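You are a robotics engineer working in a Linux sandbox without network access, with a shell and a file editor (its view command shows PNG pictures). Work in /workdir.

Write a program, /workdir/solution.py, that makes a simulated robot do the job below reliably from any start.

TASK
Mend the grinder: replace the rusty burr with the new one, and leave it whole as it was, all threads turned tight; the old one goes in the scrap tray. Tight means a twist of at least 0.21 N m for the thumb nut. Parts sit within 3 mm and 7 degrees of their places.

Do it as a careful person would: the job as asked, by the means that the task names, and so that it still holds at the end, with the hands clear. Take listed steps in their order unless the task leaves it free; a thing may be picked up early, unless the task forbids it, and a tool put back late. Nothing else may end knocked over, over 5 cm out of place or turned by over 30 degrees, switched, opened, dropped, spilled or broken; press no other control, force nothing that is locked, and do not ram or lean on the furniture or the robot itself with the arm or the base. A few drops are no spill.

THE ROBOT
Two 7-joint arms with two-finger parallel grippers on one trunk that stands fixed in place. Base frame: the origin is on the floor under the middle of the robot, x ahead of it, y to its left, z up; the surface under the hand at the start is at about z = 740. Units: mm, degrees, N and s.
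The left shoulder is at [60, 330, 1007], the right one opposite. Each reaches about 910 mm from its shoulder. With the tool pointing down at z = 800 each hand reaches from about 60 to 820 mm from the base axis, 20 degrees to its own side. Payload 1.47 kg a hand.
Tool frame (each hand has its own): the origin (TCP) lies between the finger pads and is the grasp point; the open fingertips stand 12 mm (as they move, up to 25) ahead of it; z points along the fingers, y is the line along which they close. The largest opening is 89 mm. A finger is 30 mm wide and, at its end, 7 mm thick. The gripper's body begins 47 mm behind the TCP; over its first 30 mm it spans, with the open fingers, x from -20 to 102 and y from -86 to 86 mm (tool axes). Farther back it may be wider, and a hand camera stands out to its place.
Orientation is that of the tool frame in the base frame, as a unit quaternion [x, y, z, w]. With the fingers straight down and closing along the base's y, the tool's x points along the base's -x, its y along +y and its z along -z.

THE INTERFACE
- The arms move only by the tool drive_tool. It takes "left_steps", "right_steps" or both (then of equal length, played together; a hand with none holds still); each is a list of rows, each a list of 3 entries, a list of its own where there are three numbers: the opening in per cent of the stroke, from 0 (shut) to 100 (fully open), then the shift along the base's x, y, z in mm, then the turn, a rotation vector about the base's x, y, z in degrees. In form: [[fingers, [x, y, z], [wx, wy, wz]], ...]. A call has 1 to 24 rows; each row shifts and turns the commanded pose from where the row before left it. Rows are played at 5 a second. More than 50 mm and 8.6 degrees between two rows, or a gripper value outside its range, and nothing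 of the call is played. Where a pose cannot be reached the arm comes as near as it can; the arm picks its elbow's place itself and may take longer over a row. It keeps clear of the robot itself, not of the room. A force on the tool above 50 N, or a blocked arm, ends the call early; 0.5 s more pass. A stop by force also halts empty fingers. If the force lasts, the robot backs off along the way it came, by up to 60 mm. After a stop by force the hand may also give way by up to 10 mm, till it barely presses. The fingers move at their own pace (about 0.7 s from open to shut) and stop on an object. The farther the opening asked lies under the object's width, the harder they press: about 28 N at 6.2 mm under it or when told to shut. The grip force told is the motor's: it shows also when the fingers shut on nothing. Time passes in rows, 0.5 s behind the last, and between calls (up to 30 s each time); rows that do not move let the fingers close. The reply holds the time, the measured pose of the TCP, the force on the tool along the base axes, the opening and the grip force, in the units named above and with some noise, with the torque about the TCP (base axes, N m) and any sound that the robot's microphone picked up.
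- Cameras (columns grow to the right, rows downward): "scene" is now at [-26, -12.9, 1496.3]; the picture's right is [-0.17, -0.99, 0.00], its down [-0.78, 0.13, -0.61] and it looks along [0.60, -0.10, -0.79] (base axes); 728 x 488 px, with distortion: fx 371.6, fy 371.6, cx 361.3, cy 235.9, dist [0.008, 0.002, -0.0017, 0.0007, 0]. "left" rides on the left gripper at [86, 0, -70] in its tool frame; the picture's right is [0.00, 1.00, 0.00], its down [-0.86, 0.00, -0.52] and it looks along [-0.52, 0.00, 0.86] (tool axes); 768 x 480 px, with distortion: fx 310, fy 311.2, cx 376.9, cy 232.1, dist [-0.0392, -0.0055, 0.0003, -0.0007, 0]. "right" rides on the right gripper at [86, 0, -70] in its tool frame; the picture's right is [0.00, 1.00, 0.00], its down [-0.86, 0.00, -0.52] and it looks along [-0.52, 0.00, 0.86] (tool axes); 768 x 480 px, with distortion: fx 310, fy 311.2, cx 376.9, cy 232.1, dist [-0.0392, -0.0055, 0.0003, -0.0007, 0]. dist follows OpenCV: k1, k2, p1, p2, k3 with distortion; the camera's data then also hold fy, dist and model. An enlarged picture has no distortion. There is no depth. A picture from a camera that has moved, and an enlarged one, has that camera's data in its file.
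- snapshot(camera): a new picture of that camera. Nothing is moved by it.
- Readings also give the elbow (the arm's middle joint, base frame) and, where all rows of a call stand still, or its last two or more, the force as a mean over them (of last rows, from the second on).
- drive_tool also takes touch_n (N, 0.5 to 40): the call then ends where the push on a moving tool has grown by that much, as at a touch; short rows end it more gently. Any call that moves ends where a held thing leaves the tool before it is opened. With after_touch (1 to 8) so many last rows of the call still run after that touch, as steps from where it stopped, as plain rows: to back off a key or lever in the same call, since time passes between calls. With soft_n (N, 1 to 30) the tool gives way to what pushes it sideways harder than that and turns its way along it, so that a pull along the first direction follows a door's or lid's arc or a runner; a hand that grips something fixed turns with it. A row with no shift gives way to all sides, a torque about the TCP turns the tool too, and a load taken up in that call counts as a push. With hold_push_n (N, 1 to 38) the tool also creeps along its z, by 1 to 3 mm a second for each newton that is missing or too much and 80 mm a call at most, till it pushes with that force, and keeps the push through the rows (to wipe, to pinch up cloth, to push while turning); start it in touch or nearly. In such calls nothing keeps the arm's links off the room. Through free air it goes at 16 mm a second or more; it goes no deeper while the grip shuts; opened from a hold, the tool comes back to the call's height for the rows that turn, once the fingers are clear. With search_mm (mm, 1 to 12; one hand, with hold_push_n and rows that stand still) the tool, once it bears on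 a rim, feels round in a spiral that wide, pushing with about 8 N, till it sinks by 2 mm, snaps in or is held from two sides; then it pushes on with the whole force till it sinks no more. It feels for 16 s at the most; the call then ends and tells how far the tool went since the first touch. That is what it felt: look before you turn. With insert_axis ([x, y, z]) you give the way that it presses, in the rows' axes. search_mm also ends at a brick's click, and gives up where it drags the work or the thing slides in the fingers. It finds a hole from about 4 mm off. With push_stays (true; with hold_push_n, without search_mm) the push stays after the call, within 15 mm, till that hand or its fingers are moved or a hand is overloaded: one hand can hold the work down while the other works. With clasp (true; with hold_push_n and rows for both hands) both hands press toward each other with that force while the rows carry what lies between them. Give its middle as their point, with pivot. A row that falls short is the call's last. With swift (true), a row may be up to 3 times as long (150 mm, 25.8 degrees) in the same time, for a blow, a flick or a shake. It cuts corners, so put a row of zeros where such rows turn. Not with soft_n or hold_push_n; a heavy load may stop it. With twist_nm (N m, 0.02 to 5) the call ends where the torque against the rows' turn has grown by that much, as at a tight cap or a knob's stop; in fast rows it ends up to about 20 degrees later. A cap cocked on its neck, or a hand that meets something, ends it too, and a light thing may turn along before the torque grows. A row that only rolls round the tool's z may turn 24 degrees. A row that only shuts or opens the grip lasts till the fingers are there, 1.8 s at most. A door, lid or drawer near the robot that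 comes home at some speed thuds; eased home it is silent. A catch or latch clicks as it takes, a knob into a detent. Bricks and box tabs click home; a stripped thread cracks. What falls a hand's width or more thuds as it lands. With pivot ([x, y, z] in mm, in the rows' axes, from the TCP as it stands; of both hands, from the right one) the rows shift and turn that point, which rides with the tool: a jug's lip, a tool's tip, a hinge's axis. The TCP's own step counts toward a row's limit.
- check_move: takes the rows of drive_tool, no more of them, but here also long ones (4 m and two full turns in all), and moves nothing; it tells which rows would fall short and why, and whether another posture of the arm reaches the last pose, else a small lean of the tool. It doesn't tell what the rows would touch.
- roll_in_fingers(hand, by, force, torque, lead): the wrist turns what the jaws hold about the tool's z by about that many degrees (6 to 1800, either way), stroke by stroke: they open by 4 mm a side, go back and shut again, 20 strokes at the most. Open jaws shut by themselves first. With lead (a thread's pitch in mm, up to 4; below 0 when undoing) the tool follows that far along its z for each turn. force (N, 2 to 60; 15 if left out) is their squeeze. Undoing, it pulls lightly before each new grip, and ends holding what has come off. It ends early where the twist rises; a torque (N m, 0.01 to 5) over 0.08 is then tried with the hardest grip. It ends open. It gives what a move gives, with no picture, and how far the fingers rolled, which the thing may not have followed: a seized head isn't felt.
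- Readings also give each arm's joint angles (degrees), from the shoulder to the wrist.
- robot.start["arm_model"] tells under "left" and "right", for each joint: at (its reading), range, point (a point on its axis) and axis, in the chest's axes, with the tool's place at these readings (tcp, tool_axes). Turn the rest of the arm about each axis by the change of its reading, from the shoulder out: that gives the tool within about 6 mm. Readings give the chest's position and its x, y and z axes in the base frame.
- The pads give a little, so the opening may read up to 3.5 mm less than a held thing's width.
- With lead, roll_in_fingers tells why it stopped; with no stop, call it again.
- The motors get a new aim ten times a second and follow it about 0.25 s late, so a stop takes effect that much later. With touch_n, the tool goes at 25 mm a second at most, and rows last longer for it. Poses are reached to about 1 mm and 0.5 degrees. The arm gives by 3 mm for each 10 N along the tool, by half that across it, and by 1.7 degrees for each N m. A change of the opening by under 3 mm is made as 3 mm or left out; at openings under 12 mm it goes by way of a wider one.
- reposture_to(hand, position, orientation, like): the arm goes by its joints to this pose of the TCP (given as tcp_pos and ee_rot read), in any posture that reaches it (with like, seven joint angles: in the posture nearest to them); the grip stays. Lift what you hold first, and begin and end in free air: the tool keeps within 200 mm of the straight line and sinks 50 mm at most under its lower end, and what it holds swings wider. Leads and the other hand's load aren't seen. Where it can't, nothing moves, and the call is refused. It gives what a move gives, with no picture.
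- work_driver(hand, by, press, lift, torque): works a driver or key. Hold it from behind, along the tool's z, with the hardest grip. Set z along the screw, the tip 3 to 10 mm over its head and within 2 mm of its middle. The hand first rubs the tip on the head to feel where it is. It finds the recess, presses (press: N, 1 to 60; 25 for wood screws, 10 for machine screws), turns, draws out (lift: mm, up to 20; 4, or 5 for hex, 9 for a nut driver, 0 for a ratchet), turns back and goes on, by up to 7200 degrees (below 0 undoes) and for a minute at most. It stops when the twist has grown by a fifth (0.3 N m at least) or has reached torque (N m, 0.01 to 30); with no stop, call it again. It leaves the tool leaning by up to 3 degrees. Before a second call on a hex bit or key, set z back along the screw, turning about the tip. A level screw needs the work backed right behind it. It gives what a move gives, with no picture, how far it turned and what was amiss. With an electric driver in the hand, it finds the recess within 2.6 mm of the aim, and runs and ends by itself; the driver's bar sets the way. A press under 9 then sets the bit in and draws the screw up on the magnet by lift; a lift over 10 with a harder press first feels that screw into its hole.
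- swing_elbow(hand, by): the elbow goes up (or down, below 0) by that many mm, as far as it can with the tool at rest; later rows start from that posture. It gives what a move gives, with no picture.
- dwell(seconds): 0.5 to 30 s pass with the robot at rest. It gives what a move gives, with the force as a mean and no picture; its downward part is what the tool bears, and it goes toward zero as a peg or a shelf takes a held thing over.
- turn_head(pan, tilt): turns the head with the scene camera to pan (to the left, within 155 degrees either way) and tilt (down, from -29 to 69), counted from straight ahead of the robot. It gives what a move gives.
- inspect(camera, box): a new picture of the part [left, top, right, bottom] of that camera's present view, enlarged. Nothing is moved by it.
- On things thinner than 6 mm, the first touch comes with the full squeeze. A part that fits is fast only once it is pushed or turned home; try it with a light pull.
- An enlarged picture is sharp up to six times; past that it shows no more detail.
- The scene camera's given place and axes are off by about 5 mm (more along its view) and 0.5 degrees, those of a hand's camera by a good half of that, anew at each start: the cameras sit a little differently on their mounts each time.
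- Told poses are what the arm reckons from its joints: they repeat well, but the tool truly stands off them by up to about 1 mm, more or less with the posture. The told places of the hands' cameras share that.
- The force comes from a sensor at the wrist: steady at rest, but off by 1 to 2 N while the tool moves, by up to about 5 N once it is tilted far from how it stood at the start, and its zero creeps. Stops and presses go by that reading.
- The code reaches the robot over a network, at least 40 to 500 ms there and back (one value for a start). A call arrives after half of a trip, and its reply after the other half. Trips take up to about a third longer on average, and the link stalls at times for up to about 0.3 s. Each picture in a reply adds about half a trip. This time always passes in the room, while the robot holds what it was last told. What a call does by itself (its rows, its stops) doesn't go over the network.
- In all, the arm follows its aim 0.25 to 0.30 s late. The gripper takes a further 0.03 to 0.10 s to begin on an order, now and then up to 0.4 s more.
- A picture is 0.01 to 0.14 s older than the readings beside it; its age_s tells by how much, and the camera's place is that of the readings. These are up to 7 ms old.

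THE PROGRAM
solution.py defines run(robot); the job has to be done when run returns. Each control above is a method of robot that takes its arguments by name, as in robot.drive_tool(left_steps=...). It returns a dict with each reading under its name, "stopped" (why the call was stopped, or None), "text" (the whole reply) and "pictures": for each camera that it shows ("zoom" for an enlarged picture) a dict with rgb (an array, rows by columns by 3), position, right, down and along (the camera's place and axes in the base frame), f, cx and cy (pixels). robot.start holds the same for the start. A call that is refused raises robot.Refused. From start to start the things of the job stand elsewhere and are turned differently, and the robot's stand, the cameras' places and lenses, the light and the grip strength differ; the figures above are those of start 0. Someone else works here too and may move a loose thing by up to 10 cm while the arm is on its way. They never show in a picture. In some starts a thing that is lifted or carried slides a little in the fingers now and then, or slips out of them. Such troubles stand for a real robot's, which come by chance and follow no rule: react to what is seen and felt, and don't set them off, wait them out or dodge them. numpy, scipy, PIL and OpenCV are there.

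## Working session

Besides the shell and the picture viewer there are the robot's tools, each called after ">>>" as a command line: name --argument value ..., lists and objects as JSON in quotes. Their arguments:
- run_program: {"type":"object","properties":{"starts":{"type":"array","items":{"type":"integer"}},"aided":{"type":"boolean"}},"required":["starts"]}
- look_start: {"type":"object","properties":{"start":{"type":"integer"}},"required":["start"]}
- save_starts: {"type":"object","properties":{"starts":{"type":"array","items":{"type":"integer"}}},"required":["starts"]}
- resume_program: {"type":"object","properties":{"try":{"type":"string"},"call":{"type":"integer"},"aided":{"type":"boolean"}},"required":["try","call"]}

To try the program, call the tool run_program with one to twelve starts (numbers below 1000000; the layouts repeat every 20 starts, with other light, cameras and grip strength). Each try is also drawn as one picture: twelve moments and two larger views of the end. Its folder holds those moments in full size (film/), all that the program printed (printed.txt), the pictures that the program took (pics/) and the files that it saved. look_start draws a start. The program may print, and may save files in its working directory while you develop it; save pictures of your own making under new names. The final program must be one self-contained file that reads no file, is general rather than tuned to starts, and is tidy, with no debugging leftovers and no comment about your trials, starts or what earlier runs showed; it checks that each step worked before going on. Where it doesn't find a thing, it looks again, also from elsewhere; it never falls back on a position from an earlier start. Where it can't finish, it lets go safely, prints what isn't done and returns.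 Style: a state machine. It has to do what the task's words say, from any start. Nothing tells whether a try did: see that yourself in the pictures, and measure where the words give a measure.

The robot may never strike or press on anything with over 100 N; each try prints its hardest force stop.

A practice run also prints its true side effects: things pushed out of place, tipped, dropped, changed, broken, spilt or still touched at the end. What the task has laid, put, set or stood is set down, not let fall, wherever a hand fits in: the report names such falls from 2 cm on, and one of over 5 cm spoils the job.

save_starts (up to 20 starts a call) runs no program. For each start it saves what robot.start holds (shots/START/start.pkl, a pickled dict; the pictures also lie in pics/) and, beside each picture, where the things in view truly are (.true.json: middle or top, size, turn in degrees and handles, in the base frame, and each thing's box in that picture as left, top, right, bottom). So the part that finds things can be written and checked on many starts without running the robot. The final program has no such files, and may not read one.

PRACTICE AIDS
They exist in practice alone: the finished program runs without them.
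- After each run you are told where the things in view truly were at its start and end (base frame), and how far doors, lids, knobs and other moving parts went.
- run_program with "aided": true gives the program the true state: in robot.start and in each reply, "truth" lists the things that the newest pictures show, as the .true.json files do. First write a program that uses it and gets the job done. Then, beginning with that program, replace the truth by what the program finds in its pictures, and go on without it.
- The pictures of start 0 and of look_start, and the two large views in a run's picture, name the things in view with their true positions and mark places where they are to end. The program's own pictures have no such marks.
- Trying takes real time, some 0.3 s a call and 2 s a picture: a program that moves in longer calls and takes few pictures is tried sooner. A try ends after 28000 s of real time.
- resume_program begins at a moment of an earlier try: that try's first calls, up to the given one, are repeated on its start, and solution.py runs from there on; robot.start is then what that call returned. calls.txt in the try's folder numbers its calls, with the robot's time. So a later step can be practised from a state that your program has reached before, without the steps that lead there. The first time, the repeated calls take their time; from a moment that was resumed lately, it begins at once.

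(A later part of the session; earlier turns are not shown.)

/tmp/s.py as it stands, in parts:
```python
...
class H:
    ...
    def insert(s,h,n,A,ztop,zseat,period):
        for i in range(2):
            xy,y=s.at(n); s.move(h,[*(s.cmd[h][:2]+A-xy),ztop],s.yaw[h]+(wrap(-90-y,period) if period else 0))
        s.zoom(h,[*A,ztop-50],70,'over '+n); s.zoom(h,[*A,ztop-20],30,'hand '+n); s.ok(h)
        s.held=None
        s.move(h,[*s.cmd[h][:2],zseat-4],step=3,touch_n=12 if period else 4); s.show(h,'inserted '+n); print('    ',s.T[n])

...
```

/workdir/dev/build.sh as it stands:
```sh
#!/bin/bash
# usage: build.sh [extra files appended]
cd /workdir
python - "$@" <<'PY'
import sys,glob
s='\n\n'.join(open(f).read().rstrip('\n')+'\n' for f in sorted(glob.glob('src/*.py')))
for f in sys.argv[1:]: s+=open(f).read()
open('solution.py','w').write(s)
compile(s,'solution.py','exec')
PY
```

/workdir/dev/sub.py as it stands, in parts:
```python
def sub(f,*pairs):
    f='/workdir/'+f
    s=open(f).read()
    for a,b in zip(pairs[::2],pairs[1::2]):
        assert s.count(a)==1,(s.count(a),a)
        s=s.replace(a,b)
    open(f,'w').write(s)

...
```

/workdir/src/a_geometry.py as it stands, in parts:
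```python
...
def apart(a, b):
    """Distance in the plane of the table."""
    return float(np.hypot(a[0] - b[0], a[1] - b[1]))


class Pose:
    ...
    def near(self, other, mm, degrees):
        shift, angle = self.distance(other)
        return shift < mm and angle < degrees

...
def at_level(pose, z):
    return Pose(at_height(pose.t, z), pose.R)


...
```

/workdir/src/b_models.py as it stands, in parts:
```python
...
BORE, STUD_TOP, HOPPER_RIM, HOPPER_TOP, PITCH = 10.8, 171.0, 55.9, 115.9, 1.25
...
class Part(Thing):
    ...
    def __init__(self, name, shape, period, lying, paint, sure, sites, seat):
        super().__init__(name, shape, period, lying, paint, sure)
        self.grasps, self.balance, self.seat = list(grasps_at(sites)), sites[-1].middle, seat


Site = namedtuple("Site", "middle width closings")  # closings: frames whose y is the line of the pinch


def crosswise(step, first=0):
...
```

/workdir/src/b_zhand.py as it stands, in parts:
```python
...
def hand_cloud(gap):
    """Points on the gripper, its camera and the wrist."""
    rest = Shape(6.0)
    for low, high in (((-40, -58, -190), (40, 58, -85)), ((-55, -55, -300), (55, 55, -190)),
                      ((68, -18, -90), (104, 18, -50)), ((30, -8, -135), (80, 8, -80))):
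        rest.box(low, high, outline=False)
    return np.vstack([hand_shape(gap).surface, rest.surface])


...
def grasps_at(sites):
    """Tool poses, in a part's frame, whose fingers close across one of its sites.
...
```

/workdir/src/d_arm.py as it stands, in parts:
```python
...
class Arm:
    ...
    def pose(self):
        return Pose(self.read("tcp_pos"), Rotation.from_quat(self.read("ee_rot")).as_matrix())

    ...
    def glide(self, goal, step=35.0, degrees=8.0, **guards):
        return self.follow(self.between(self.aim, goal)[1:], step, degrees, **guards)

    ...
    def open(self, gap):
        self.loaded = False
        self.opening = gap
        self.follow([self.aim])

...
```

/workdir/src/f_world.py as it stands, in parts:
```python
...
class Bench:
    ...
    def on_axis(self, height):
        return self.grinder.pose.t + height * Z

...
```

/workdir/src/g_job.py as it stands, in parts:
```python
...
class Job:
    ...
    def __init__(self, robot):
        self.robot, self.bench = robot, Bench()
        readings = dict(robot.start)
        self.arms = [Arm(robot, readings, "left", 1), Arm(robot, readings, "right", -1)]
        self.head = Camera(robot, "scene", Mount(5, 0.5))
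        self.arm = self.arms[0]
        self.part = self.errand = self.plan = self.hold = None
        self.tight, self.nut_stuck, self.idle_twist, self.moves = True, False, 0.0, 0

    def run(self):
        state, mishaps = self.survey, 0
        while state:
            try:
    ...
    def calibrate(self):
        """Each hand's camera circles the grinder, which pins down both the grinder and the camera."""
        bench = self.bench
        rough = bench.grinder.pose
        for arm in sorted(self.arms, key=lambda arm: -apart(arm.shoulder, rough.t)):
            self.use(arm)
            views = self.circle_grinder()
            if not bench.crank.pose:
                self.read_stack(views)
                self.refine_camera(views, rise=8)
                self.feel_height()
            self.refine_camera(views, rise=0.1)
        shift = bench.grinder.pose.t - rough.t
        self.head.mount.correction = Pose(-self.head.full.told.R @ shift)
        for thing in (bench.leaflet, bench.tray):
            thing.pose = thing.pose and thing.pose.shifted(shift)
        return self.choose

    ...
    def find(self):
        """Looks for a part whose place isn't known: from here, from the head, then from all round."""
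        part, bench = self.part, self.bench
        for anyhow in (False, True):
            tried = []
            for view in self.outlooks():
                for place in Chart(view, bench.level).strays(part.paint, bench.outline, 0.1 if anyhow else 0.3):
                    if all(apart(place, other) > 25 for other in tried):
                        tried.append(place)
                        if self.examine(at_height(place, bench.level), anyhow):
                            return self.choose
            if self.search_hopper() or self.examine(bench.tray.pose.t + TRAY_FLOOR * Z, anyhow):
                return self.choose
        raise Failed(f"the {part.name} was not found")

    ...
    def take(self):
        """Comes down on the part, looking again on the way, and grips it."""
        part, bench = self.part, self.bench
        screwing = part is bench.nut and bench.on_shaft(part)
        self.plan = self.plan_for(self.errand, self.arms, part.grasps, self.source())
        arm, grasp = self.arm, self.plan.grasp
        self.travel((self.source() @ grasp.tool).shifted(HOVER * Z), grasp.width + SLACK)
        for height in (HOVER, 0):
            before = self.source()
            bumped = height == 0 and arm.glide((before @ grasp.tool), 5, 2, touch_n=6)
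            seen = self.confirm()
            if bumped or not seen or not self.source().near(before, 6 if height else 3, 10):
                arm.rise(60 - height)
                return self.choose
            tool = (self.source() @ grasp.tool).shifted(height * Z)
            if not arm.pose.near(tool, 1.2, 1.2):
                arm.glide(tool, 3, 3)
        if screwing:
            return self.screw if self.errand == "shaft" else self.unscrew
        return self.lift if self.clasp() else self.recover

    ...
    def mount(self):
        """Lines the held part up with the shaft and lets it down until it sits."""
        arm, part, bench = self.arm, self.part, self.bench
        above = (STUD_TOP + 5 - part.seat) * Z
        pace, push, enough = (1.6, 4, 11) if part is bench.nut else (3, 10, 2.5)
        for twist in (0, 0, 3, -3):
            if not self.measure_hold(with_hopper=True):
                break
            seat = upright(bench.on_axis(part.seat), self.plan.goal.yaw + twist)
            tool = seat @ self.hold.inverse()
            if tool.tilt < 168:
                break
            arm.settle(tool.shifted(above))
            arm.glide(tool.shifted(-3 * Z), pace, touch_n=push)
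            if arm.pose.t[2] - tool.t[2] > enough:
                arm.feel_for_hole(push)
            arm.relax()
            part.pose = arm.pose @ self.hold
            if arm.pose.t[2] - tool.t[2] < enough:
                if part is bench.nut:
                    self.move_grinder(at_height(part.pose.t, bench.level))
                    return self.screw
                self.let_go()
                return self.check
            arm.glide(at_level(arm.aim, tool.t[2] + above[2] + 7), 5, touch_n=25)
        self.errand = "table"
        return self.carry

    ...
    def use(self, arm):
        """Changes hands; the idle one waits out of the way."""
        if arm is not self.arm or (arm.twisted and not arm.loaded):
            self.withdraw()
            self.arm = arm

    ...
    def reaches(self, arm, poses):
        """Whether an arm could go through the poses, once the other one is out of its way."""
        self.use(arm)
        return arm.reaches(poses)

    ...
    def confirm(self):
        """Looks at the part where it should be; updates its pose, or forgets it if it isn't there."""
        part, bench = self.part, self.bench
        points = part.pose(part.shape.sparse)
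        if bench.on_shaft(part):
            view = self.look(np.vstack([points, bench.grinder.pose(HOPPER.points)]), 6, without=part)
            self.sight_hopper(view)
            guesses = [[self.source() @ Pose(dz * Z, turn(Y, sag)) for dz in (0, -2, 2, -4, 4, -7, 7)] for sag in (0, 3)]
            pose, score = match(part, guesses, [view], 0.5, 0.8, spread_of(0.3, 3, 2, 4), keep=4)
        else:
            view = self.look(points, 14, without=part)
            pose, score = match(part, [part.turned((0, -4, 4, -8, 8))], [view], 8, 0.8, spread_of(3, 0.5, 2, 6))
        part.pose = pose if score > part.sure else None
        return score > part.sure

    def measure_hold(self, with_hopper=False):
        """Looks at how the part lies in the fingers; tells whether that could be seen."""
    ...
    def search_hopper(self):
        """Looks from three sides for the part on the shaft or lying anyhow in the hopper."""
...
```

```bash
cd /workdir && ls dev && cat dev/hook.py dev/drops.py dev/cases.py dev/rep.py dev/sub.py; cat /tmp/t7.py
```

```text
aided.py
base.py
build.sh
cases.py
cover.py
dims.py
dims2.py
dims3.py
drops.py
hook.py
lib.py
mont.py
offset.py
rep.py
short.py
sub.py
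t_scene.py
tools.py
verbose.py


# ======================================================================= DEV HOOK (not part of the final program)
import time as _time, pickle as _pickle, sys as _sys, traceback as _tb
_jf=open('joints.txt','w'); _logf=open('log.txt','w'); _print=print
def print(*a):
    _print(*a,file=_logf,flush=True)
    if not str(a[0]).startswith(' ') and not str(a[0]).split(' ')[0].isupper(): _print(*a)
class _Dev: state=None; n=0; job=None; truth={}; k=0; cases=[]; t0=_time.process_time()
_NAMES={'new burr':'burr','crank':'grinder crank'}
def _fmt(p): return 'None' if p is None else '[%.1f %.1f %.1f yaw %.1f tilt %.1f]'%(*p.t,p.yaw,p.tilt)
def _truth(thing):
    t=_Dev.truth.get(_NAMES.get(thing.name,thing.name))
    return '' if not t else ' TRUE %s yaw %s tilt %s'%(t['centre'],t['yaw'],t['tilt'])
class _Robot:
    def __init__(s,r): s._r=r; s.start=r.start; s.Refused=r.Refused
    def __getattr__(s,name):
        f=getattr(s._r,name)
        def g(**k):
            if name=='drive_tool' and _SABOTAGE: k=_SABOTAGE(k)
            r=f(**k); _Dev.n+=1
            for t in r.get('truth',[]):
                if 'centre' in t: _Dev.truth[t['name']]=t
            if name in('drive_tool','reposture_to','swing_elbow'):
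                h=k.get('hand') or ('left' if 'left_steps' in k else 'right'); a=_Dev.job.arms[h=='right']
                _jf.write('%d %s %s %s %s spin %.0f J %s el %s\n'%(_Dev.n,name[:4],_Dev.state,h,np.round(r[h+'_tcp_pos']),a.spin(Rotation.from_quat(r[h+'_ee_rot']).as_matrix()),np.round(r[h+'_joint angles']).astype(int).tolist(),np.round(r[h+'_elbow']).astype(int).tolist())); _jf.flush()
            ex=[l for l in r['text'].split('\n') if l.startswith('heard')]
            if ex: print('   #%d SOUND'%_Dev.n,ex)
            if name=='check_move' and 'short' in r['text']: print('   #%d'%_Dev.n,r['text'][:170])
            if 'search_mm' in k: print('   #%d SEARCH'%_Dev.n,r['stopped'],'|',[l for l in r['text'].split('\n') if not l.startswith(('left_','right_','chest','head','truth'))][:4])
            if name=='drive_tool' and (r['stopped'] or _VERBOSE or 'search_mm' in k or _Dev.state=='tighten'):
                h='left' if 'left_steps' in k else 'right'
                print('   #%d %s'%(_Dev.n,(r['stopped'] or '')[:45]),len(k[h+'_steps']),r[h+'_tcp_pos'],'F',r[h+'_ft_force'],'T',r[h+'_torque'],'gap',r[h+'_finger_gap'],'J7',r[h+'_joint angles'][6])
            return r
        return g
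_ON_STATE=lambda n:None; _SABOTAGE=None; _VERBOSE=False
def _save(name,views,items,text):
    ims=[]
    for v in views[:3]:
        im=np.ascontiguousarray(v.rgb[:,:,::-1])
        for sh,p in items:
            if p is not None:
                for q in v.edges(sh,p)[1][::2]: cv2.circle(im,(int(q[0]*8),int(q[1]*8)),8,(255,0,255),-1,cv2.LINE_AA,3)
        cv2.putText(im,text,(5,22),0,0.65,(0,255,255),2); ims.append(cv2.resize(im,(768,480)))
    cv2.imwrite('m%03d_%s.jpg'%(_Dev.k,name),np.hstack(ims),[1,80]); _Dev.k+=1
_match=match
def match(thing,guesses,views,radius,cell,spread,keep=3):
    t=_time.process_time(); who=_sys._getframe(1).f_code.co_name
    pose,score=_match(thing,guesses,views,radius,cell,spread,keep)
    extra=''
    if pose is not None: extra=' mid %s colour %.2f'%(pose(thing.shape.middle).round(1),colour_match(thing,pose,views))
    print('   m%03d #%d %s %s %.2f %s%s%s (%.1fs)'%(_Dev.k,_Dev.n,who,thing.name,score,_fmt(pose),extra,_truth(thing),_time.process_time()-t))
    _Dev.cases.append(dict(k=_Dev.k,who=who,thing=thing.name,pose=pose and (pose.t,pose.R),score=score,first=(guesses[0][0].t,guesses[0][0].R) if guesses else None,
        truth=dict(_Dev.truth),bench=_bench(),views=[dict(f=v.f,c=v.centre,told=(v.told.t,v.told.R),corr=(v.mount.correction.t,v.mount.correction.R),n=v._n,hand=v._hand) for v in views]))
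    _save(who,views,[(thing.shape,pose)],'%d %s %s %.2f'%(_Dev.k,who,thing.name,score))
    return pose,score
def _bench():
    b=_Dev.job.bench
    return {t.name:t.pose and (t.pose.t,t.pose.R) for t in (b.grinder,b.tray,b.leaflet,*b.parts)}
_look=Camera.look
def _look2(self,*a):
    v=_look(self,*a); v._n=_Dev.n; arm=_Dev.job.arm; v._hand=None if self.name=='scene' else (arm.gap,arm.pose.t,arm.pose.R); return v
Camera.look=_look2
def _wrap(name):
    f=getattr(Job,name)
    def g(self):
        _Dev.state=name; _ON_STATE(name)
        print('%s #%d t=%.0f cpu=%.0f %s %s %s'%(name.upper(),_Dev.n,self.arm.readings['time'],_time.process_time()-_Dev.t0,self.arm.name,self.part and self.part.name,self.errand))
        return f(self)
    setattr(Job,name,g)
for _n in 'survey calibrate find take unscrew lift carry set_down mount screw tighten check recover back_off give_up finish'.split(): _wrap(_n)
_plan=Job.plan_for
def _plan2(self,errand,arms,grasps,source):
    t=_time.process_time(); p=_plan(self,errand,arms,grasps,source); a=p.arm
    d=lambda P:'%s spin %.0f lean %.0f'%(P.t.round(0),a.spin(P.R),180-P.tilt)
    print('   plan',a.name,'from',d(source@p.grasp.tool) if source else '-','to',d(p.goal@p.grasp.tool),'goal',_fmt(p.goal),'cost %.1f'%p.grasp.cost,'(%.1fs)'%(_time.process_time()-t)); return p
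Job.plan_for=_plan2
_ref=Job.refine_camera
def _ref2(self,views,rise):
    _ref(self,views,rise); c=self.arm.camera.mount.correction; b=self.bench
    print('   camera',self.arm.name,c.t.round(2),rotvec(c.R).round(2),'grinder',b.grinder.pose.t.round(2),'hopper %.2f'%agreement(HOPPER,b.grinder.pose,views))
    _save('calib',views,[(HOPPER,b.grinder.pose)]+[(p.shape,p.pose) for p in b.parts],'calib')
Job.refine_camera=_ref2
_sh=Job.sight_hopper
def _sh2(self,view):
    a=self.bench.grinder.pose.t; _sh(self,view); print('   hopper trim',(self.bench.grinder.pose.t-a).round(2))
Job.sight_hopper=_sh2
_strays=Chart.strays
def _strays2(self,paint,outline,least):
    v=self.view
    _Dev.cases.append(dict(k=_Dev.k,who='strays',thing=_Dev.job.part.name,pose=None,score=0,outline=outline,truth=dict(_Dev.truth),bench=_bench(),
        views=[dict(f=v.f,c=v.centre,told=(v.told.t,v.told.R),corr=(v.mount.correction.t,v.mount.correction.R),n=v._n,hand=v._hand)]))
    L=list(_strays(self,paint,outline,least)); print('   strays #%d'%_Dev.n,'hand' if v._hand else 'head',[p[:2].round().tolist() for p in L],_truth(_Dev.job.part)); return L
Chart.strays=_strays2
def run(robot):
    _Dev.job=Job(_Robot(robot))
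    try: _Dev.job.run()
    except Exception: print(_tb.format_exc())
    finally: _pickle.dump(_Dev.cases,open('cases.pkl','wb'))
_rng=np.random.default_rng(int(_time.time()))
_Dev.left=None; _Dev.drops=0
_P={'thumb nut':0.5,'crank':0.5,'rusty burr':0.5,'new burr':0.5}; _MAXDROPS=4
def _where(job):  # distance along the loaded path
    return _rng.uniform(10,330)
def _ON_STATE(n):
    if n=='lift':
        _Dev.left=_where(_Dev.job) if _Dev.drops<_MAXDROPS and _rng.random()<_P[_Dev.job.part.name] else None
def _SABOTAGE(k):
    arm=_Dev.job.arm; key=arm.name+'_steps'
    if _Dev.left is None or not arm.loaded or _Dev.state not in('lift','carry') or key not in k: return k
    rows=k[key]
    for i,r in enumerate(rows):
        _Dev.left-=np.linalg.norm(r[1])
        if _Dev.left<0 and i<19:
            o=min(100,100*(arm.gap+16)/FULL_GAP); z=[0,0,0]
            _Dev.left=None; _Dev.drops+=1
            print('   DROP',_Dev.job.part.name,'at',(arm.aim.t+np.sum([q[1] for q in rows[:i+1]],axis=0)).round())
            _Dev.job.robot._r.drive_tool(**{key:rows[:i]+[[o,r[1],r[2]],[o,z,z],[o,z,z]]})
            _Dev.job.robot._r.drive_tool(**{key:[[o,[0,0,20],z],[o,z,z]]})
            return {key:[[0,z,z]]}
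    return k
import sys; sys.path.insert(0,'/workdir/dev')
from tools import *
import os
ns=load_src(); globals().update({k:v for k,v in ns.items() if not k.startswith('__')})
def load_cases(run):
    d='/workdir/runs/'+run
    cs=pickle.load(open(d+'/cases.pkl','rb'))
    for c in cs: c['dir']=d
    return cs
def picfile(d,n):
    # n-th call (1-based, all kinds) -> picture file
    lines=[l for l in open(d+'/calls.txt')]
    return lines
_B=Bench()
def bench_of(c):
    b=_B
    for t in (b.grinder,b.tray,b.leaflet,*b.parts):
        p=c['bench'][t.name]; t.pose=p and Pose(*p)
    b.level=b.grinder.pose.t[2] if b.grinder.pose else 740
    return b
def thing_of(b,c): return [t for t in (b.grinder,b.tray,b.leaflet,*b.parts) if t.name==c['thing']][0]
_idx={}
def views_of(c,b=None):
    b=b or bench_of(c); d=c['dir']
    if d not in _idx:
        _idx[d]=[(f,json.load(open(f[:-4]+'.json'))) for f in sorted(glob.glob(d+'/pics/*_zoom.png'))]
    out=[]
    for v in c['views']:
        eye=Pose(*v['told']).inverse().t
        f=min(_idx[d],key=lambda e:np.linalg.norm(np.array(e[1]['position'])-eye)+abs(e[1]['f']-v['f'])+abs(e[1]['cx']-v['c'][0])+abs(e[1]['cy']-v['c'][1]))[0]
        m=Mount(1,1); m.correction=Pose(*v['corr'])
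        sc=b.standing(thing_of(b,c)) if c['thing']!='hopper' else []
        if v['hand']: sc=sc+[(hand_shape(max(round(v['hand'][0])-1,0)),Pose(*v['hand'][1:]))]
        w=View(loadpic(f),m,sc); w.file=f; out.append(w)
    return out
"""compact digest of a run: python dev/rep.py RUN [from [to]]"""
import sys,re,subprocess
L=subprocess.run(['python','/workdir/dev/short.py']+sys.argv[1:],capture_output=True,text=True).stdout.split('\n')
out=[];short=0
for l in L:
    if not l or re.search(r'hopper_offset|hopper trim|calibrate_mount|^camera|^#\d+ stop \d+ \(\w+\) |^#\d+  \d|^(CHECK|LIFT|CARRY|SET_DOWN|CALIBRATE|SURVEY|UNSCREW) |read_stack',l): continue
    if 'fall short' in l:
        short+=1
        if short<=1: out.append(l[:120])
        continue
    if short>1: out.append('(+%d short)'%(short-1))
    short=0
    m=re.match(r'm\d+ #\d+ (\w+) ([a-z ]+) (\d\.\d\d)',l)
    if m and m.group(1)=='examine' and float(m.group(3))<0.4: continue
    if m and m.group(1) in('confirm','measure_hold','sweep') and float(m.group(3))>0.6: continue
    out.append(l[:150])
print('\n'.join(out))
def sub(f,*pairs):
    f='/workdir/'+f
    s=open(f).read()
    for a,b in zip(pairs[::2],pairs[1::2]):
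        assert s.count(a)==1,(s.count(a),a)
        s=s.replace(a,b)
    open(f,'w').write(s)

def cut(f,a,b,new):
    p='/workdir/'+f; s=open(p).read(); i=s.index(a); j=s.index(b,i) if b else len(s)
    open(p,'w').write(s[:i]+new+s[j:])
import sys; sys.path.insert(0,'/workdir/dev')
from cases import *
class J: pass
for run,k in (('023_start10',97),('022_start1',54)):
    c=[c for c in load_cases(run) if c['k']==k and c['who']!='strays'][0]
    b=bench_of(c); j=J(); j.bench=b; j.part=thing_of(b,c); vs=views_of(c,b) if 0 else None
    # views with a registered 'told' need the nearest file
    vs=views_of(c,b); t=time.time()
    centre=b.on_axis(HOPPER_TOP+15)
    p,s=Job.tumbled(j,vs,centre+polygon(34,0,6) if k==97 else np.array([488,72,741.])+polygon(15,0,3))
    print(run,k,'%.2f'%s,p(j.part.shape.middle).round(1),round(p.tilt),c['truth']['thumb nut']['centre'],c['truth']['thumb nut']['tilt'],'%.0fs'%(time.time()-t))
for run in ('023_start10','021_start7','023_start9','023_start12'):
    for c in load_cases(run):
        if c['who']=='confirm' and c['thing']=='crank' and c['pose'][0][2]>860:
            b=bench_of(c); v=views_of(c,b); src=upright(b.on_axis(136),-90)
            g=[[src@Pose(dz*Z,turn(Y,sag)) for dz in (0,-2,2,-4,4,-7,7)] for sag in (0,3)]
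            p,s=match(b.crank,g,v,0.5,0.8,spread_of(.3,3,2,4),keep=4)
            print(run,c['k'],'%.2f -> %.2f'%(c['score'],s),p.t.round(1),round(p.tilt,1))
```

```bash
cd /workdir && cp -r src /tmp/src_bak_$(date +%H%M) && python - <<'E'
import sys; sys.path.insert(0,'dev')
from sub import *
sub('src/b_zhand.py','((-40, -58, -190), (40, 58, -85))','((-46, -58, -190), (46, 58, -74))')
sub('src/b_models.py','''        self.grasps, self.balance, self.seat = list(grasps_at(sites)), sites[-1].middle, seat
''','''        self.grasps, self.balance, self.seat = list(grasps_at(sites)), sites[-1].middle, seat
        self.lost_at = None

    def lose(self, place):
        self.pose, self.lost_at = None, place
''')
sub('src/g_job.py',
'''        part, bench = self.part, self.bench
        for anyhow in (False, True):
''','''        part, bench = self.part, self.bench
        if part.lost_at is not None and apart(part.lost_at, bench.on_axis(0)) < HOPPER_RIM + 30 and self.search_hopper():
            return self.choose
        for anyhow in (False, True):
''',
'''        arm, part, bench = self.arm, self.part, self.bench
        at_grinder = apart(arm.pose.t, bench.on_axis(0)) < HOPPER_RIM + 30
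        part.pose = None
        arm.open(60)
        self.robot.dwell(seconds=3)
        arm.glide(at_level(arm.aim, max(arm.aim.t[2], bench.level + 200)), 20)
        if at_grinder:
            self.search_hopper()
        return self.choose
''','''        arm = self.arm
        self.part.lose(arm.pose.t)
        arm.open(60)
        self.robot.dwell(seconds=3)
        arm.glide(at_level(arm.aim, max(arm.aim.t[2], self.bench.level + 200)), 20)
        return self.choose
''',
'''        part.pose = pose if score > part.sure else None
        return score > part.sure

    def measure_hold''','''        if score > part.sure:
            part.pose = pose
        else:
            part.lose(part.middle)
        return score > part.sure

    def measure_hold''',
'''            bumped = height == 0 and arm.glide((before @ grasp.tool), 5, 2, touch_n=6)
            seen = self.confirm()
            if bumped or not seen''','''            bumped = height == 0 and arm.glide(before @ grasp.tool, 5, 2, touch_n=6)
            seen = self.confirm()
            if bumped:
                self.bumps.append(before @ grasp.tool)
            if bumped or not seen''',
'''        self.part = self.errand = self.plan = self.hold = None
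''','''        self.part = self.errand = self.plan = self.hold = None
        self.bumps = []  # tool poses on the way to which the hand has met something
''',
'''        self.use(arm)
        return arm.reaches(poses)
''','''        if any(pose.near(bump, 6, 10) for pose, bump in product(poses, self.bumps)) and not arm.loaded:
            return False
        self.use(arm)
        return arm.reaches(poses)
''')
E
dev/build.sh dev/hook.py && echo ok
```

```text
ok
```

>>> run_program --starts '[35,37,38,39,20,21,22,23,24,25,26,27]' --aided true

```text
start 35: the program ran to its end; ended at 494 s after 264 calls; force stops 0; side effects: none; picture: runs/024_start35/film.png
truly, at the start (base frame, mm): burr middle [422.0, 19.0, 768.0], turned -28.0 degrees; grinder crank middle [570.0, 2.0, 897.0], turned -90.0 degrees; thumb nut middle [570.0, 40.0, 903.0], turned -90.0 degrees; rusty burr middle [570.0, 40.0, 848.0], turned -90.0 degrees; scrap top [547.0, -199.0, 744.0], turned -123.0 degrees; scrap tray middle [547.0, -199.0, 751.0], turned -123.0 degrees
truly, at the end (base frame, mm): burr middle [570.0, 39.0, 848.0], turned 0.0 degrees; grinder crank middle [570.0, 3.0, 897.0], turned -90.0 degrees; thumb nut middle [570.0, 40.0, 903.0], turned 130.0 degrees; rusty burr middle [550.0, -200.0, 772.0], turned -90.0 degrees; scrap top [547.0, -199.0, 744.0], turned -123.0 degrees
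The grinder is mended.

start 37: the program ran to its end; ended at 561 s after 280 calls; force stops 0; side effects: none; picture: runs/024_start37/film.png
truly, at the start (base frame, mm): burr middle [549.0, 224.0, 768.0], turned -89.0 degrees; grinder crank middle [570.0, 2.0, 897.0], turned -90.0 degrees; thumb nut middle [570.0, 40.0, 903.0], turned -90.0 degrees; rusty burr middle [570.0, 40.0, 848.0], turned -90.0 degrees; scrap top [632.0, -228.0, 744.0], turned -105.0 degrees
truly, at the end (base frame, mm): burr middle [570.0, 39.0, 848.0], turned -90.0 degrees; grinder crank middle [570.0, 3.0, 897.0], turned -91.0 degrees; thumb nut middle [570.0, 40.0, 903.0], turned 129.0 degrees; rusty burr middle [638.0, -229.0, 772.0], turned -90.0 degrees; scrap top [632.0, -228.0, 744.0], turned -105.0 degrees
The grinder is mended.

start 38: the program ran to its end; ended at 473 s after 262 calls; force stops 0; side effects: none; picture: runs/024_start38/film.png
truly, at the start (base frame, mm): burr middle [621.0, 328.0, 768.0], turned 22.0 degrees; grinder crank middle [570.0, 52.0, 897.0], turned -90.0 degrees; thumb nut middle [570.0, 90.0, 903.0], turned -90.0 degrees; rusty burr middle [570.0, 90.0, 848.0], turned -90.0 degrees; scrap top [611.0, -84.0, 744.0], turned -86.0 degrees
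truly, at the end (base frame, mm): burr middle [570.0, 90.0, 848.0], turned 0.0 degrees; grinder crank middle [570.0, 53.0, 897.0], turned -91.0 degrees; thumb nut middle [570.0, 90.0, 903.0], turned 130.0 degrees; rusty burr middle [613.0, -84.0, 772.0], turned -85.0 degrees; scrap top [611.0, -84.0, 744.0], turned -86.0 degrees
The grinder is mended.

start 39: the program ran to its end; ended at 577 s after 288 calls; force stops 0; side effects: none; picture: runs/024_start39/film.png
truly, at the start (base frame, mm): burr middle [465.0, 49.0, 768.0], turned 6.0 degrees; grinder crank middle [570.0, -98.0, 897.0], turned -90.0 degrees; thumb nut middle [570.0, -60.0, 903.0], turned -90.0 degrees; rusty burr middle [570.0, -60.0, 848.0], turned -90.0 degrees; scrap top [501.0, -217.0, 744.0], turned -100.0 degrees; scrap tray middle [501.0, -217.0, 751.0], turned -100.0 degrees
truly, at the end (base frame, mm): burr middle [570.0, -61.0, 848.0], turned 0.0 degrees; grinder crank middle [570.0, -97.0, 897.0], turned -91.0 degrees; thumb nut middle [570.0, -60.0, 903.0], turned 128.0 degrees; rusty burr middle [499.0, -215.0, 772.0], turned -91.0 degrees; scrap top [501.0, -217.0, 744.0], turned -100.0 degrees; scrap tray middle [501.0, -217.0, 751.0], turned -100.0 degrees
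The rusty burr slipped out of the fingers.
The grinder is mended.

start 20: the program ran to its end; ended at 442 s after 260 calls; force stops 0; side effects: none; picture: runs/024_start20/film.png
truly, at the start (base frame, mm): burr middle [603.0, 192.0, 768.0], turned -52.0 degrees; grinder crank middle [570.0, 2.0, 897.0], turned -90.0 degrees; thumb nut middle [570.0, 40.0, 903.0], turned -90.0 degrees; rusty burr middle [570.0, 40.0, 848.0], turned -90.0 degrees; scrap top [466.0, -222.0, 744.0], turned -60.0 degrees
truly, at the end (base frame, mm): burr middle [570.0, 40.0, 848.0], turned 1.0 degrees; grinder crank middle [570.0, 3.0, 897.0], turned -90.0 degrees; thumb nut middle [570.0, 40.0, 903.0], turned 130.0 degrees; rusty burr middle [464.0, -221.0, 772.0], turned -90.0 degrees; scrap top [466.0, -222.0, 744.0], turned -60.0 degrees; scrap tray middle [466.0, -222.0, 751.0], turned -60.0 degrees
The grinder is mended.

start 21: the program ran to its end; ended at 527 s after 268 calls; force stops 0; side effects: none; picture: runs/024_start21/film.png
truly, at the start (base frame, mm): burr middle [671.0, -85.0, 768.0], turned 172.0 degrees; grinder crank middle [570.0, 2.0, 897.0], turned -90.0 degrees; thumb nut middle [570.0, 40.0, 903.0], turned -90.0 degrees; rusty burr middle [570.0, 40.0, 848.0], turned -90.0 degrees; scrap top [543.0, -192.0, 744.0], turned -61.0 degrees
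truly, at the end (base frame, mm): burr middle [570.0, 40.0, 848.0], turned -180.0 degrees; grinder crank middle [570.0, 3.0, 897.0], turned -91.0 degrees; thumb nut middle [570.0, 40.0, 903.0], turned 129.0 degrees; rusty burr middle [540.0, -191.0, 772.0], turned -90.0 degrees; scrap top [543.0, -192.0, 744.0], turned -61.0 degrees
The grinder is mended.

start 22: the program ran to its end; ended at 560 s after 303 calls; force stops 0; side effects: none; picture: runs/024_start22/film.png
truly, at the start (base frame, mm): burr middle [429.0, -16.0, 768.0], turned -110.0 degrees; grinder crank middle [570.0, 2.0, 897.0], turned -90.0 degrees; thumb nut middle [570.0, 40.0, 903.0], turned -90.0 degrees; rusty burr middle [570.0, 40.0, 848.0], turned -90.0 degrees; scrap top [621.0, -228.0, 744.0], turned -90.0 degrees
truly, at the end (base frame, mm): burr middle [570.0, 39.0, 848.0], turned -90.0 degrees; grinder crank middle [569.0, 3.0, 897.0], turned -91.0 degrees; thumb nut middle [570.0, 40.0, 903.0], turned 6.0 degrees; rusty burr middle [623.0, -228.0, 772.0], turned -90.0 degrees; scrap top [621.0, -228.0, 744.0], turned -90.0 degrees
The crank slipped out of the fingers.
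The grinder is mended.

start 23: the program ran to its end; ended at 478 s after 261 calls; force stops 0; side effects: none; picture: runs/024_start23/film.png
truly, at the start (base frame, mm): burr middle [380.0, 56.0, 768.0], turned 151.0 degrees; grinder crank middle [570.0, 2.0, 897.0], turned -90.0 degrees; thumb nut middle [570.0, 40.0, 903.0], turned -90.0 degrees; rusty burr middle [570.0, 40.0, 848.0], turned -90.0 degrees; scrap top [633.0, -221.0, 744.0], turned -57.0 degrees
truly, at the end (base frame, mm): burr middle [570.0, 39.0, 848.0], turned -180.0 degrees; grinder crank middle [570.0, 3.0, 897.0], turned -90.0 degrees; thumb nut middle [570.0, 40.0, 903.0], turned 131.0 degrees; rusty burr middle [636.0, -223.0, 772.0], turned -89.0 degrees; scrap top [633.0, -221.0, 744.0], turned -57.0 degrees
The grinder is mended.

start 24: the program ran to its end; ended at 521 s after 267 calls; force stops 0; side effects: none; picture: runs/024_start24/film.png
truly, at the start (base frame, mm): burr middle [520.0, 227.0, 768.0], turned 56.0 degrees; grinder crank middle [570.0, 2.0, 897.0], turned -90.0 degrees; thumb nut middle [570.0, 40.0, 903.0], turned -90.0 degrees; rusty burr middle [570.0, 40.0, 848.0], turned -90.0 degrees; scrap top [489.0, -161.0, 744.0], turned -80.0 degrees; scrap tray middle [489.0, -161.0, 751.0], turned -80.0 degrees
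truly, at the end (base frame, mm): burr middle [570.0, 40.0, 848.0], turned 90.0 degrees; grinder crank middle [570.0, 3.0, 897.0], turned -90.0 degrees; thumb nut middle [570.0, 40.0, 903.0], turned 113.0 degrees; rusty burr middle [488.0, -160.0, 772.0], turned -89.0 degrees; scrap top [489.0, -161.0, 744.0], turned -80.0 degrees
The grinder is mended.

start 25: the program ran to its end; ended at 569 s after 279 calls; force stops 0; side effects: none; picture: runs/024_start25/film.png
truly, at the start (base frame, mm): burr middle [622.0, 189.0, 768.0], turned -166.0 degrees; grinder crank middle [570.0, 2.0, 897.0], turned -90.0 degrees; thumb nut middle [570.0, 40.0, 903.0], turned -90.0 degrees; rusty burr middle [570.0, 40.0, 848.0], turned -90.0 degrees; scrap top [499.0, -178.0, 744.0], turned -81.0 degrees
truly, at the end (base frame, mm): burr middle [570.0, 39.0, 848.0], turned -180.0 degrees; grinder crank middle [570.0, 3.0, 897.0], turned -90.0 degrees; thumb nut middle [570.0, 40.0, 903.0], turned 129.0 degrees; rusty burr middle [498.0, -182.0, 772.0], turned -90.0 degrees; scrap top [499.0, -178.0, 744.0], turned -81.0 degrees
The new burr slipped out of the fingers.
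The grinder is mended.

start 26: the program ran to its end; ended at 511 s after 263 calls; force stops 0; side effects: none; picture: runs/024_start26/film.png
truly, at the start (base frame, mm): burr middle [645.0, 174.0, 768.0], turned -82.0 degrees; grinder crank middle [570.0, 2.0, 897.0], turned -90.0 degrees; thumb nut middle [570.0, 40.0, 903.0], turned -90.0 degrees; rusty burr middle [570.0, 40.0, 848.0], turned -90.0 degrees; scrap top [475.0, -134.0, 744.0], turned -85.0 degrees; scrap tray middle [475.0, -134.0, 751.0], turned -85.0 degrees
truly, at the end (base frame, mm): burr middle [570.0, 40.0, 848.0], turned -90.0 degrees; grinder crank middle [570.0, 3.0, 897.0], turned -90.0 degrees; thumb nut middle [570.0, 40.0, 903.0], turned 127.0 degrees; rusty burr middle [477.0, -131.0, 772.0], turned -89.0 degrees; scrap top [475.0, -134.0, 744.0], turned -85.0 degrees
The crank slipped out of the fingers.
The grinder is mended.

start 27: the program ran to its end; ended at 553 s after 303 calls; force stops 0; side effects: none; picture: runs/024_start27/film.png
truly, at the start (base frame, mm): burr middle [535.0, 191.0, 768.0], turned -89.0 degrees; grinder crank middle [570.0, 2.0, 897.0], turned -90.0 degrees; thumb nut middle [570.0, 40.0, 903.0], turned -90.0 degrees; rusty burr middle [570.0, 40.0, 848.0], turned -90.0 degrees; scrap top [619.0, -183.0, 744.0], turned -97.0 degrees; scrap tray middle [619.0, -183.0, 751.0], turned -97.0 degrees
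truly, at the end (base frame, mm): burr middle [570.0, 39.0, 848.0], turned -90.0 degrees; grinder crank middle [570.0, 3.0, 897.0], turned -91.0 degrees; thumb nut middle [570.0, 40.0, 903.0], turned 128.0 degrees; rusty burr middle [621.0, -182.0, 772.0], turned -90.0 degrees; scrap top [619.0, -183.0, 744.0], turned -97.0 degrees
The rusty burr slipped out of the fingers.
The crank slipped out of the fingers.
The grinder is mended.
```

```bash
cd /workdir && for s in 22 24 20; do echo == $s; grep -A22 '^TIGHTEN' runs/024_start$s/log.txt | cut -c1-170 | head -30; done; ls runs/024_start22; cat runs/024_start22/printed.txt
```

```text
== 22
TIGHTEN #283 t=531 cpu=51 left thumb nut shaft
   #284  1 [570.0, 39.9, 926.6] F [-0.6, 0.5, 0.8] T [-0.08, -0.09, 0.02] gap 45.3 J7 -123.1
   #285  1 [568.8, 40.0, 925.5] F [-0.4, 0.8, 0.7] T [-0.12, -0.07, 0.03] gap 45.3 J7 -123.1
   #286  11 [569.7, 40.6, 925.0] F [-0.3, 0.5, 0.8] T [-0.08, -0.05, 0.02] gap 45.3 J7 105.7
   #287  1 [569.9, 39.7, 925.4] F [0.6, 0.1, 0.8] T [-0.08, -0.09, 0.01] gap 28.8 J7 105.6
   #288  2 [569.9, 39.7, 925.4] F [3.1, -0.9, 0.7] T [-0.07, -0.03, 0.12] gap 28.8 J7 103.4
   #289  2 [569.9, 39.7, 925.4] F [3.0, -0.6, 0.7] T [-0.08, -0.05, 0.12] gap 28.8 J7 101.2
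   #290  2 [569.9, 39.7, 925.4] F [2.8, -0.5, 0.9] T [-0.07, -0.03, 0.12] gap 28.8 J7 98.7
   #291  2 [569.9, 39.7, 925.4] F [2.9, -1.2, 0.7] T [-0.04, -0.03, 0.13] gap 28.8 J7 96.6
   #292  2 [569.9, 39.7, 925.4] F [3.1, -1.1, 0.6] T [-0.07, -0.01, 0.15] gap 28.8 J7 94.1
   #293  2 [569.9, 39.7, 925.4] F [3.1, -1.0, 0.6] T [-0.09, -0.06, 0.22] gap 28.8 J7 91.9
   #294  2 [569.9, 39.7, 925.4] F [3.3, -0.8, 0.8] T [-0.1, -0.09, 0.24] gap 28.8 J7 89.5
   #295  2 [569.9, 39.7, 925.4] F [3.0, -0.5, 0.8] T [-0.09, -0.08, 0.3] gap 28.8 J7 87.2
   #296  2 [569.9, 39.9, 925.3] F [2.8, -0.8, 0.9] T [-0.07, -0.11, 0.33] gap 28.8 J7 84.6
   #297  2 [570.0, 40.0, 925.3] F [3.7, -1.5, 0.8] T [-0.15, -0.18, 0.33] gap 29.1 J7 82.6
   #298  2 [570.0, 40.0, 925.3] F [1.8, -1.0, 0.9] T [-0.11, -0.22, 0.28] gap 29.1 J7 80.3
   #299  2 [570.1, 40.1, 925.3] F [2.7, -1.0, 1.0] T [-0.24, -0.26, 0.42] gap 29.1 J7 78.1
   #300  1 [570.0, 40.1, 925.2] F [-0.5, 0.5, 0.9] T [-0.09, -0.08, 0.02] gap 45.3 J7 78.0
   #301  3 [569.3, 39.8, 975.2] F [-0.4, 0.7, 0.5] T [-0.13, -0.06, 0.02] gap 45.3 J7 77.3
   m064 #302 hopper_offset hopper 0.88 [569.5 39.4 740.6 yaw 0.2 tilt 0.0] mid [569.5  39.4 837.3] colour 1.00 (0.2s)
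   hopper trim [ 0.14 -0.57  0.  ]
   m065 #302 confirm thumb nut 0.83 [569.5 39.4 896.4 yaw 95.3 tilt 0.2] mid [569.5  39.4 903.9] colour 1.00 TRUE [570.0, 40.0, 903.0] yaw 6.0 tilt 0 (0.4s)
FINISH #302 t=554 cpu=52 left thumb nut shaft
== 24
TIGHTEN #250 t=496 cpu=45 left thumb nut shaft
   #251  1 [571.1, 40.1, 928.0] F [-0.3, 0.0, 0.7] T [-0.02, -0.04, 0.0] gap 45.2 J7 85.5
   #252  1 [570.8, 40.1, 925.8] F [-0.3, 0.1, 0.5] T [-0.02, -0.05, 0.01] gap 45.2 J7 85.5
   #253  2 [571.0, 39.7, 926.0] F [-0.6, -0.2, 0.7] T [0.0, -0.1, -0.01] gap 45.2 J7 114.3
   #254  1 [571.0, 40.0, 925.9] F [-1.0, 0.3, 0.7] T [-0.04, -0.07, -0.02] gap 29.2 J7 114.2
   #255  2 [571.0, 40.0, 925.9] F [-0.9, -0.4, 0.6] T [-0.04, -0.06, 0.14] gap 29.2 J7 111.9
   #256  2 [570.9, 40.0, 925.8] F [-0.7, 0.0, 0.7] T [-0.07, -0.06, 0.11] gap 29.2 J7 109.4
   #257  2 [570.9, 40.0, 925.8] F [0.5, -0.6, 0.5] T [0.04, -0.14, 0.11] gap 29.2 J7 107.4
   #258  2 [570.9, 40.0, 925.8] F [-0.5, 0.2, 0.6] T [0.0, -0.06, 0.22] gap 29.2 J7 105.1
   #259  2 [570.9, 40.0, 925.8] F [-1.5, 0.2, 1.1] T [-0.01, -0.17, 0.16] gap 29.2 J7 102.9
   #260  2 [570.9, 40.0, 925.8] F [-0.4, -0.8, 0.4] T [0.05, -0.11, 0.22] gap 28.9 J7 100.6
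   #261  2 [571.0, 40.1, 925.8] F [-1.0, -0.3, 0.5] T [-0.08, -0.22, 0.31] gap 28.9 J7 97.9
   #262  2 [571.0, 40.2, 925.8] F [-1.2, 0.4, 0.5] T [-0.12, -0.25, 0.34] gap 28.9 J7 95.9
   #263  2 [571.0, 40.1, 925.8] F [0.2, -0.3, 0.6] T [-0.08, -0.13, 0.4] gap 29.2 J7 93.4
   #264  1 [570.9, 40.1, 925.7] F [-0.3, 0.1, 0.7] T [-0.04, -0.06, 0.0] gap 45.2 J7 92.8
   #265  3 [571.6, 40.1, 976.0] F [-0.5, 0.2, 0.6] T [-0.04, -0.07, 0.0] gap 45.2 J7 93.2
   m054 #266 hopper_offset hopper 0.93 [571.6 40.5 740.9 yaw 0.6 tilt 0.0] mid [571.6  40.5 837.6] colour 1.00 (0.2s)
   hopper trim [0.29 0.59 0.  ]
   m055 #266 confirm thumb nut 0.88 [571.6 40.5 896.5 yaw -157.1 tilt 0.4] mid [571.5  40.5 904. ] colour 1.00 TRUE [570.0, 40.0, 903.0] yaw 113.0 tilt 0 (0.4s)
FINISH #266 t=514 cpu=45 left thumb nut shaft
The grinder is mended.
== 20
TIGHTEN #242 t=418 cpu=44 left thumb nut shaft
   #243  1 [570.0, 40.2, 925.5] F [-0.3, 0.2, 0.4] T [-0.04, -0.06, 0.0] gap 45.1 J7 -129.2
   #244  1 [569.9, 40.2, 925.3] F [-0.3, 0.2, 0.3] T [-0.04, -0.05, 0.0] gap 45.1 J7 -129.2
   #245  11 [569.5, 40.9, 925.6] F [-0.3, 0.3, 0.6] T [-0.06, -0.06, 0.0] gap 45.1 J7 100.8
   #246  1 [569.8, 40.5, 925.5] F [1.3, -0.2, 0.1] T [-0.06, -0.16, -0.04] gap 29.1 J7 100.7
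   #247  2 [569.8, 40.5, 925.5] F [-0.2, 0.7, 0.6] T [-0.11, -0.03, 0.09] gap 29.1 J7 98.4
   #248  2 [569.8, 40.5, 925.5] F [0.2, 0.4, 0.3] T [-0.12, 0.02, 0.14] gap 29.1 J7 95.8
   #249  2 [569.8, 40.5, 925.5] F [-1.8, 0.6, 1.1] T [-0.09, -0.03, 0.12] gap 29.1 J7 93.7
   #250  2 [569.8, 40.5, 925.5] F [-0.2, 0.1, 0.3] T [-0.07, -0.04, 0.14] gap 29.1 J7 91.2
   #251  2 [569.8, 40.5, 925.5] F [0.8, -0.2, 0.4] T [-0.1, 0.01, 0.21] gap 29.1 J7 89.0
   #252  2 [569.8, 40.5, 925.5] F [-0.2, 0.5, 0.2] T [-0.13, -0.03, 0.23] gap 28.8 J7 86.6
   #253  2 [569.9, 40.6, 925.5] F [0.1, 0.3, 0.3] T [-0.1, 0.0, 0.28] gap 28.8 J7 84.2
   #254  2 [570.0, 40.6, 925.5] F [-0.9, 0.8, 0.6] T [-0.12, -0.1, 0.27] gap 28.8 J7 82.1
   #255  2 [570.0, 40.7, 925.4] F [3.0, -0.6, 0.3] T [-0.03, 0.05, 0.31] gap 29.1 J7 79.7
   #256  2 [569.9, 40.7, 925.4] F [2.8, -0.6, 0.3] T [-0.02, -0.02, 0.35] gap 29.1 J7 77.4
   #257  1 [569.3, 40.8, 925.3] F [-0.1, 0.5, 0.2] T [-0.1, -0.03, 0.0] gap 45.1 J7 76.9
   #258  3 [569.2, 40.8, 975.7] F [-0.1, 0.5, 0.1] T [-0.08, -0.04, 0.01] gap 45.1 J7 77.6
   m054 #259 hopper_offset hopper 0.90 [569.9 40.2 740.6 yaw 0.5 tilt 0.0] mid [569.9  40.2 837.3] colour 1.00 (0.2s)
   hopper trim [ 0.22 -0.5   0.  ]
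   m055 #259 confirm thumb nut 0.85 [569.9 40.2 896.3 yaw -141.3 tilt 0.2] mid [569.9  40.2 903.8] colour 1.00 TRUE [570.0, 40.0, 903.0] yaw 130.0 tilt 0 (0.4s)
FINISH #259 t=436 cpu=44 left thumb nut shaft
The grinder is mended.
calls.txt
cases.pkl
film
film.png
joints.txt
log.txt
m000_sweep.jpg
m001_sweep.jpg
m002_calibrate_mount.jpg
m003_calibrate_mount.jpg
m004_calibrate_mount.jpg
m005_read_stack.jpg
m006_read_stack.jpg
m007_calib.jpg
m008_calib.jpg
m009_calibrate_mount.jpg
m010_calibrate_mount.jpg
m011_calibrate_mount.jpg
m012_calib.jpg
m013_examine.jpg
m014_examine.jpg
m015_examine.jpg
m016_examine.jpg
m017_hopper_offset.jpg
m018_confirm.jpg
m019_hopper_offset.jpg
m020_confirm.jpg
m021_measure_hold.jpg
m022_confirm.jpg
m023_hopper_offset.jpg
m024_confirm.jpg
m025_hopper_offset.jpg
m026_confirm.jpg
m027_measure_hold.jpg
m028_confirm.jpg
m029_hopper_offset.jpg
m030_confirm.jpg
m031_hopper_offset.jpg
m032_confirm.jpg
m033_measure_hold.jpg
m034_confirm.jpg
m035_confirm.jpg
m036_confirm.jpg
m037_measure_hold.jpg
m038_measure_hold.jpg
m039_hopper_offset.jpg
m040_hopper_offset.jpg
m041_confirm.jpg
m042_confirm.jpg
m043_confirm.jpg
m044_measure_hold.jpg
m045_examine.jpg
m046_examine.jpg
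m047_examine.jpg
m048_confirm.jpg
m049_confirm.jpg
m050_measure_hold.jpg
m051_confirm.jpg
m052_confirm.jpg
m053_confirm.jpg
m054_measure_hold.jpg
m055_measure_hold.jpg
m056_hopper_offset.jpg
m057_hopper_offset.jpg
m058_confirm.jpg
m059_confirm.jpg
m060_confirm.jpg
m061_measure_hold.jpg
m062_measure_hold.jpg
m063_hopper_offset.jpg
m064_hopper_offset.jpg
m065_confirm.jpg
pics
printed.txt
solution.py
The crank slipped out of the fingers.
The grinder is mended.
```

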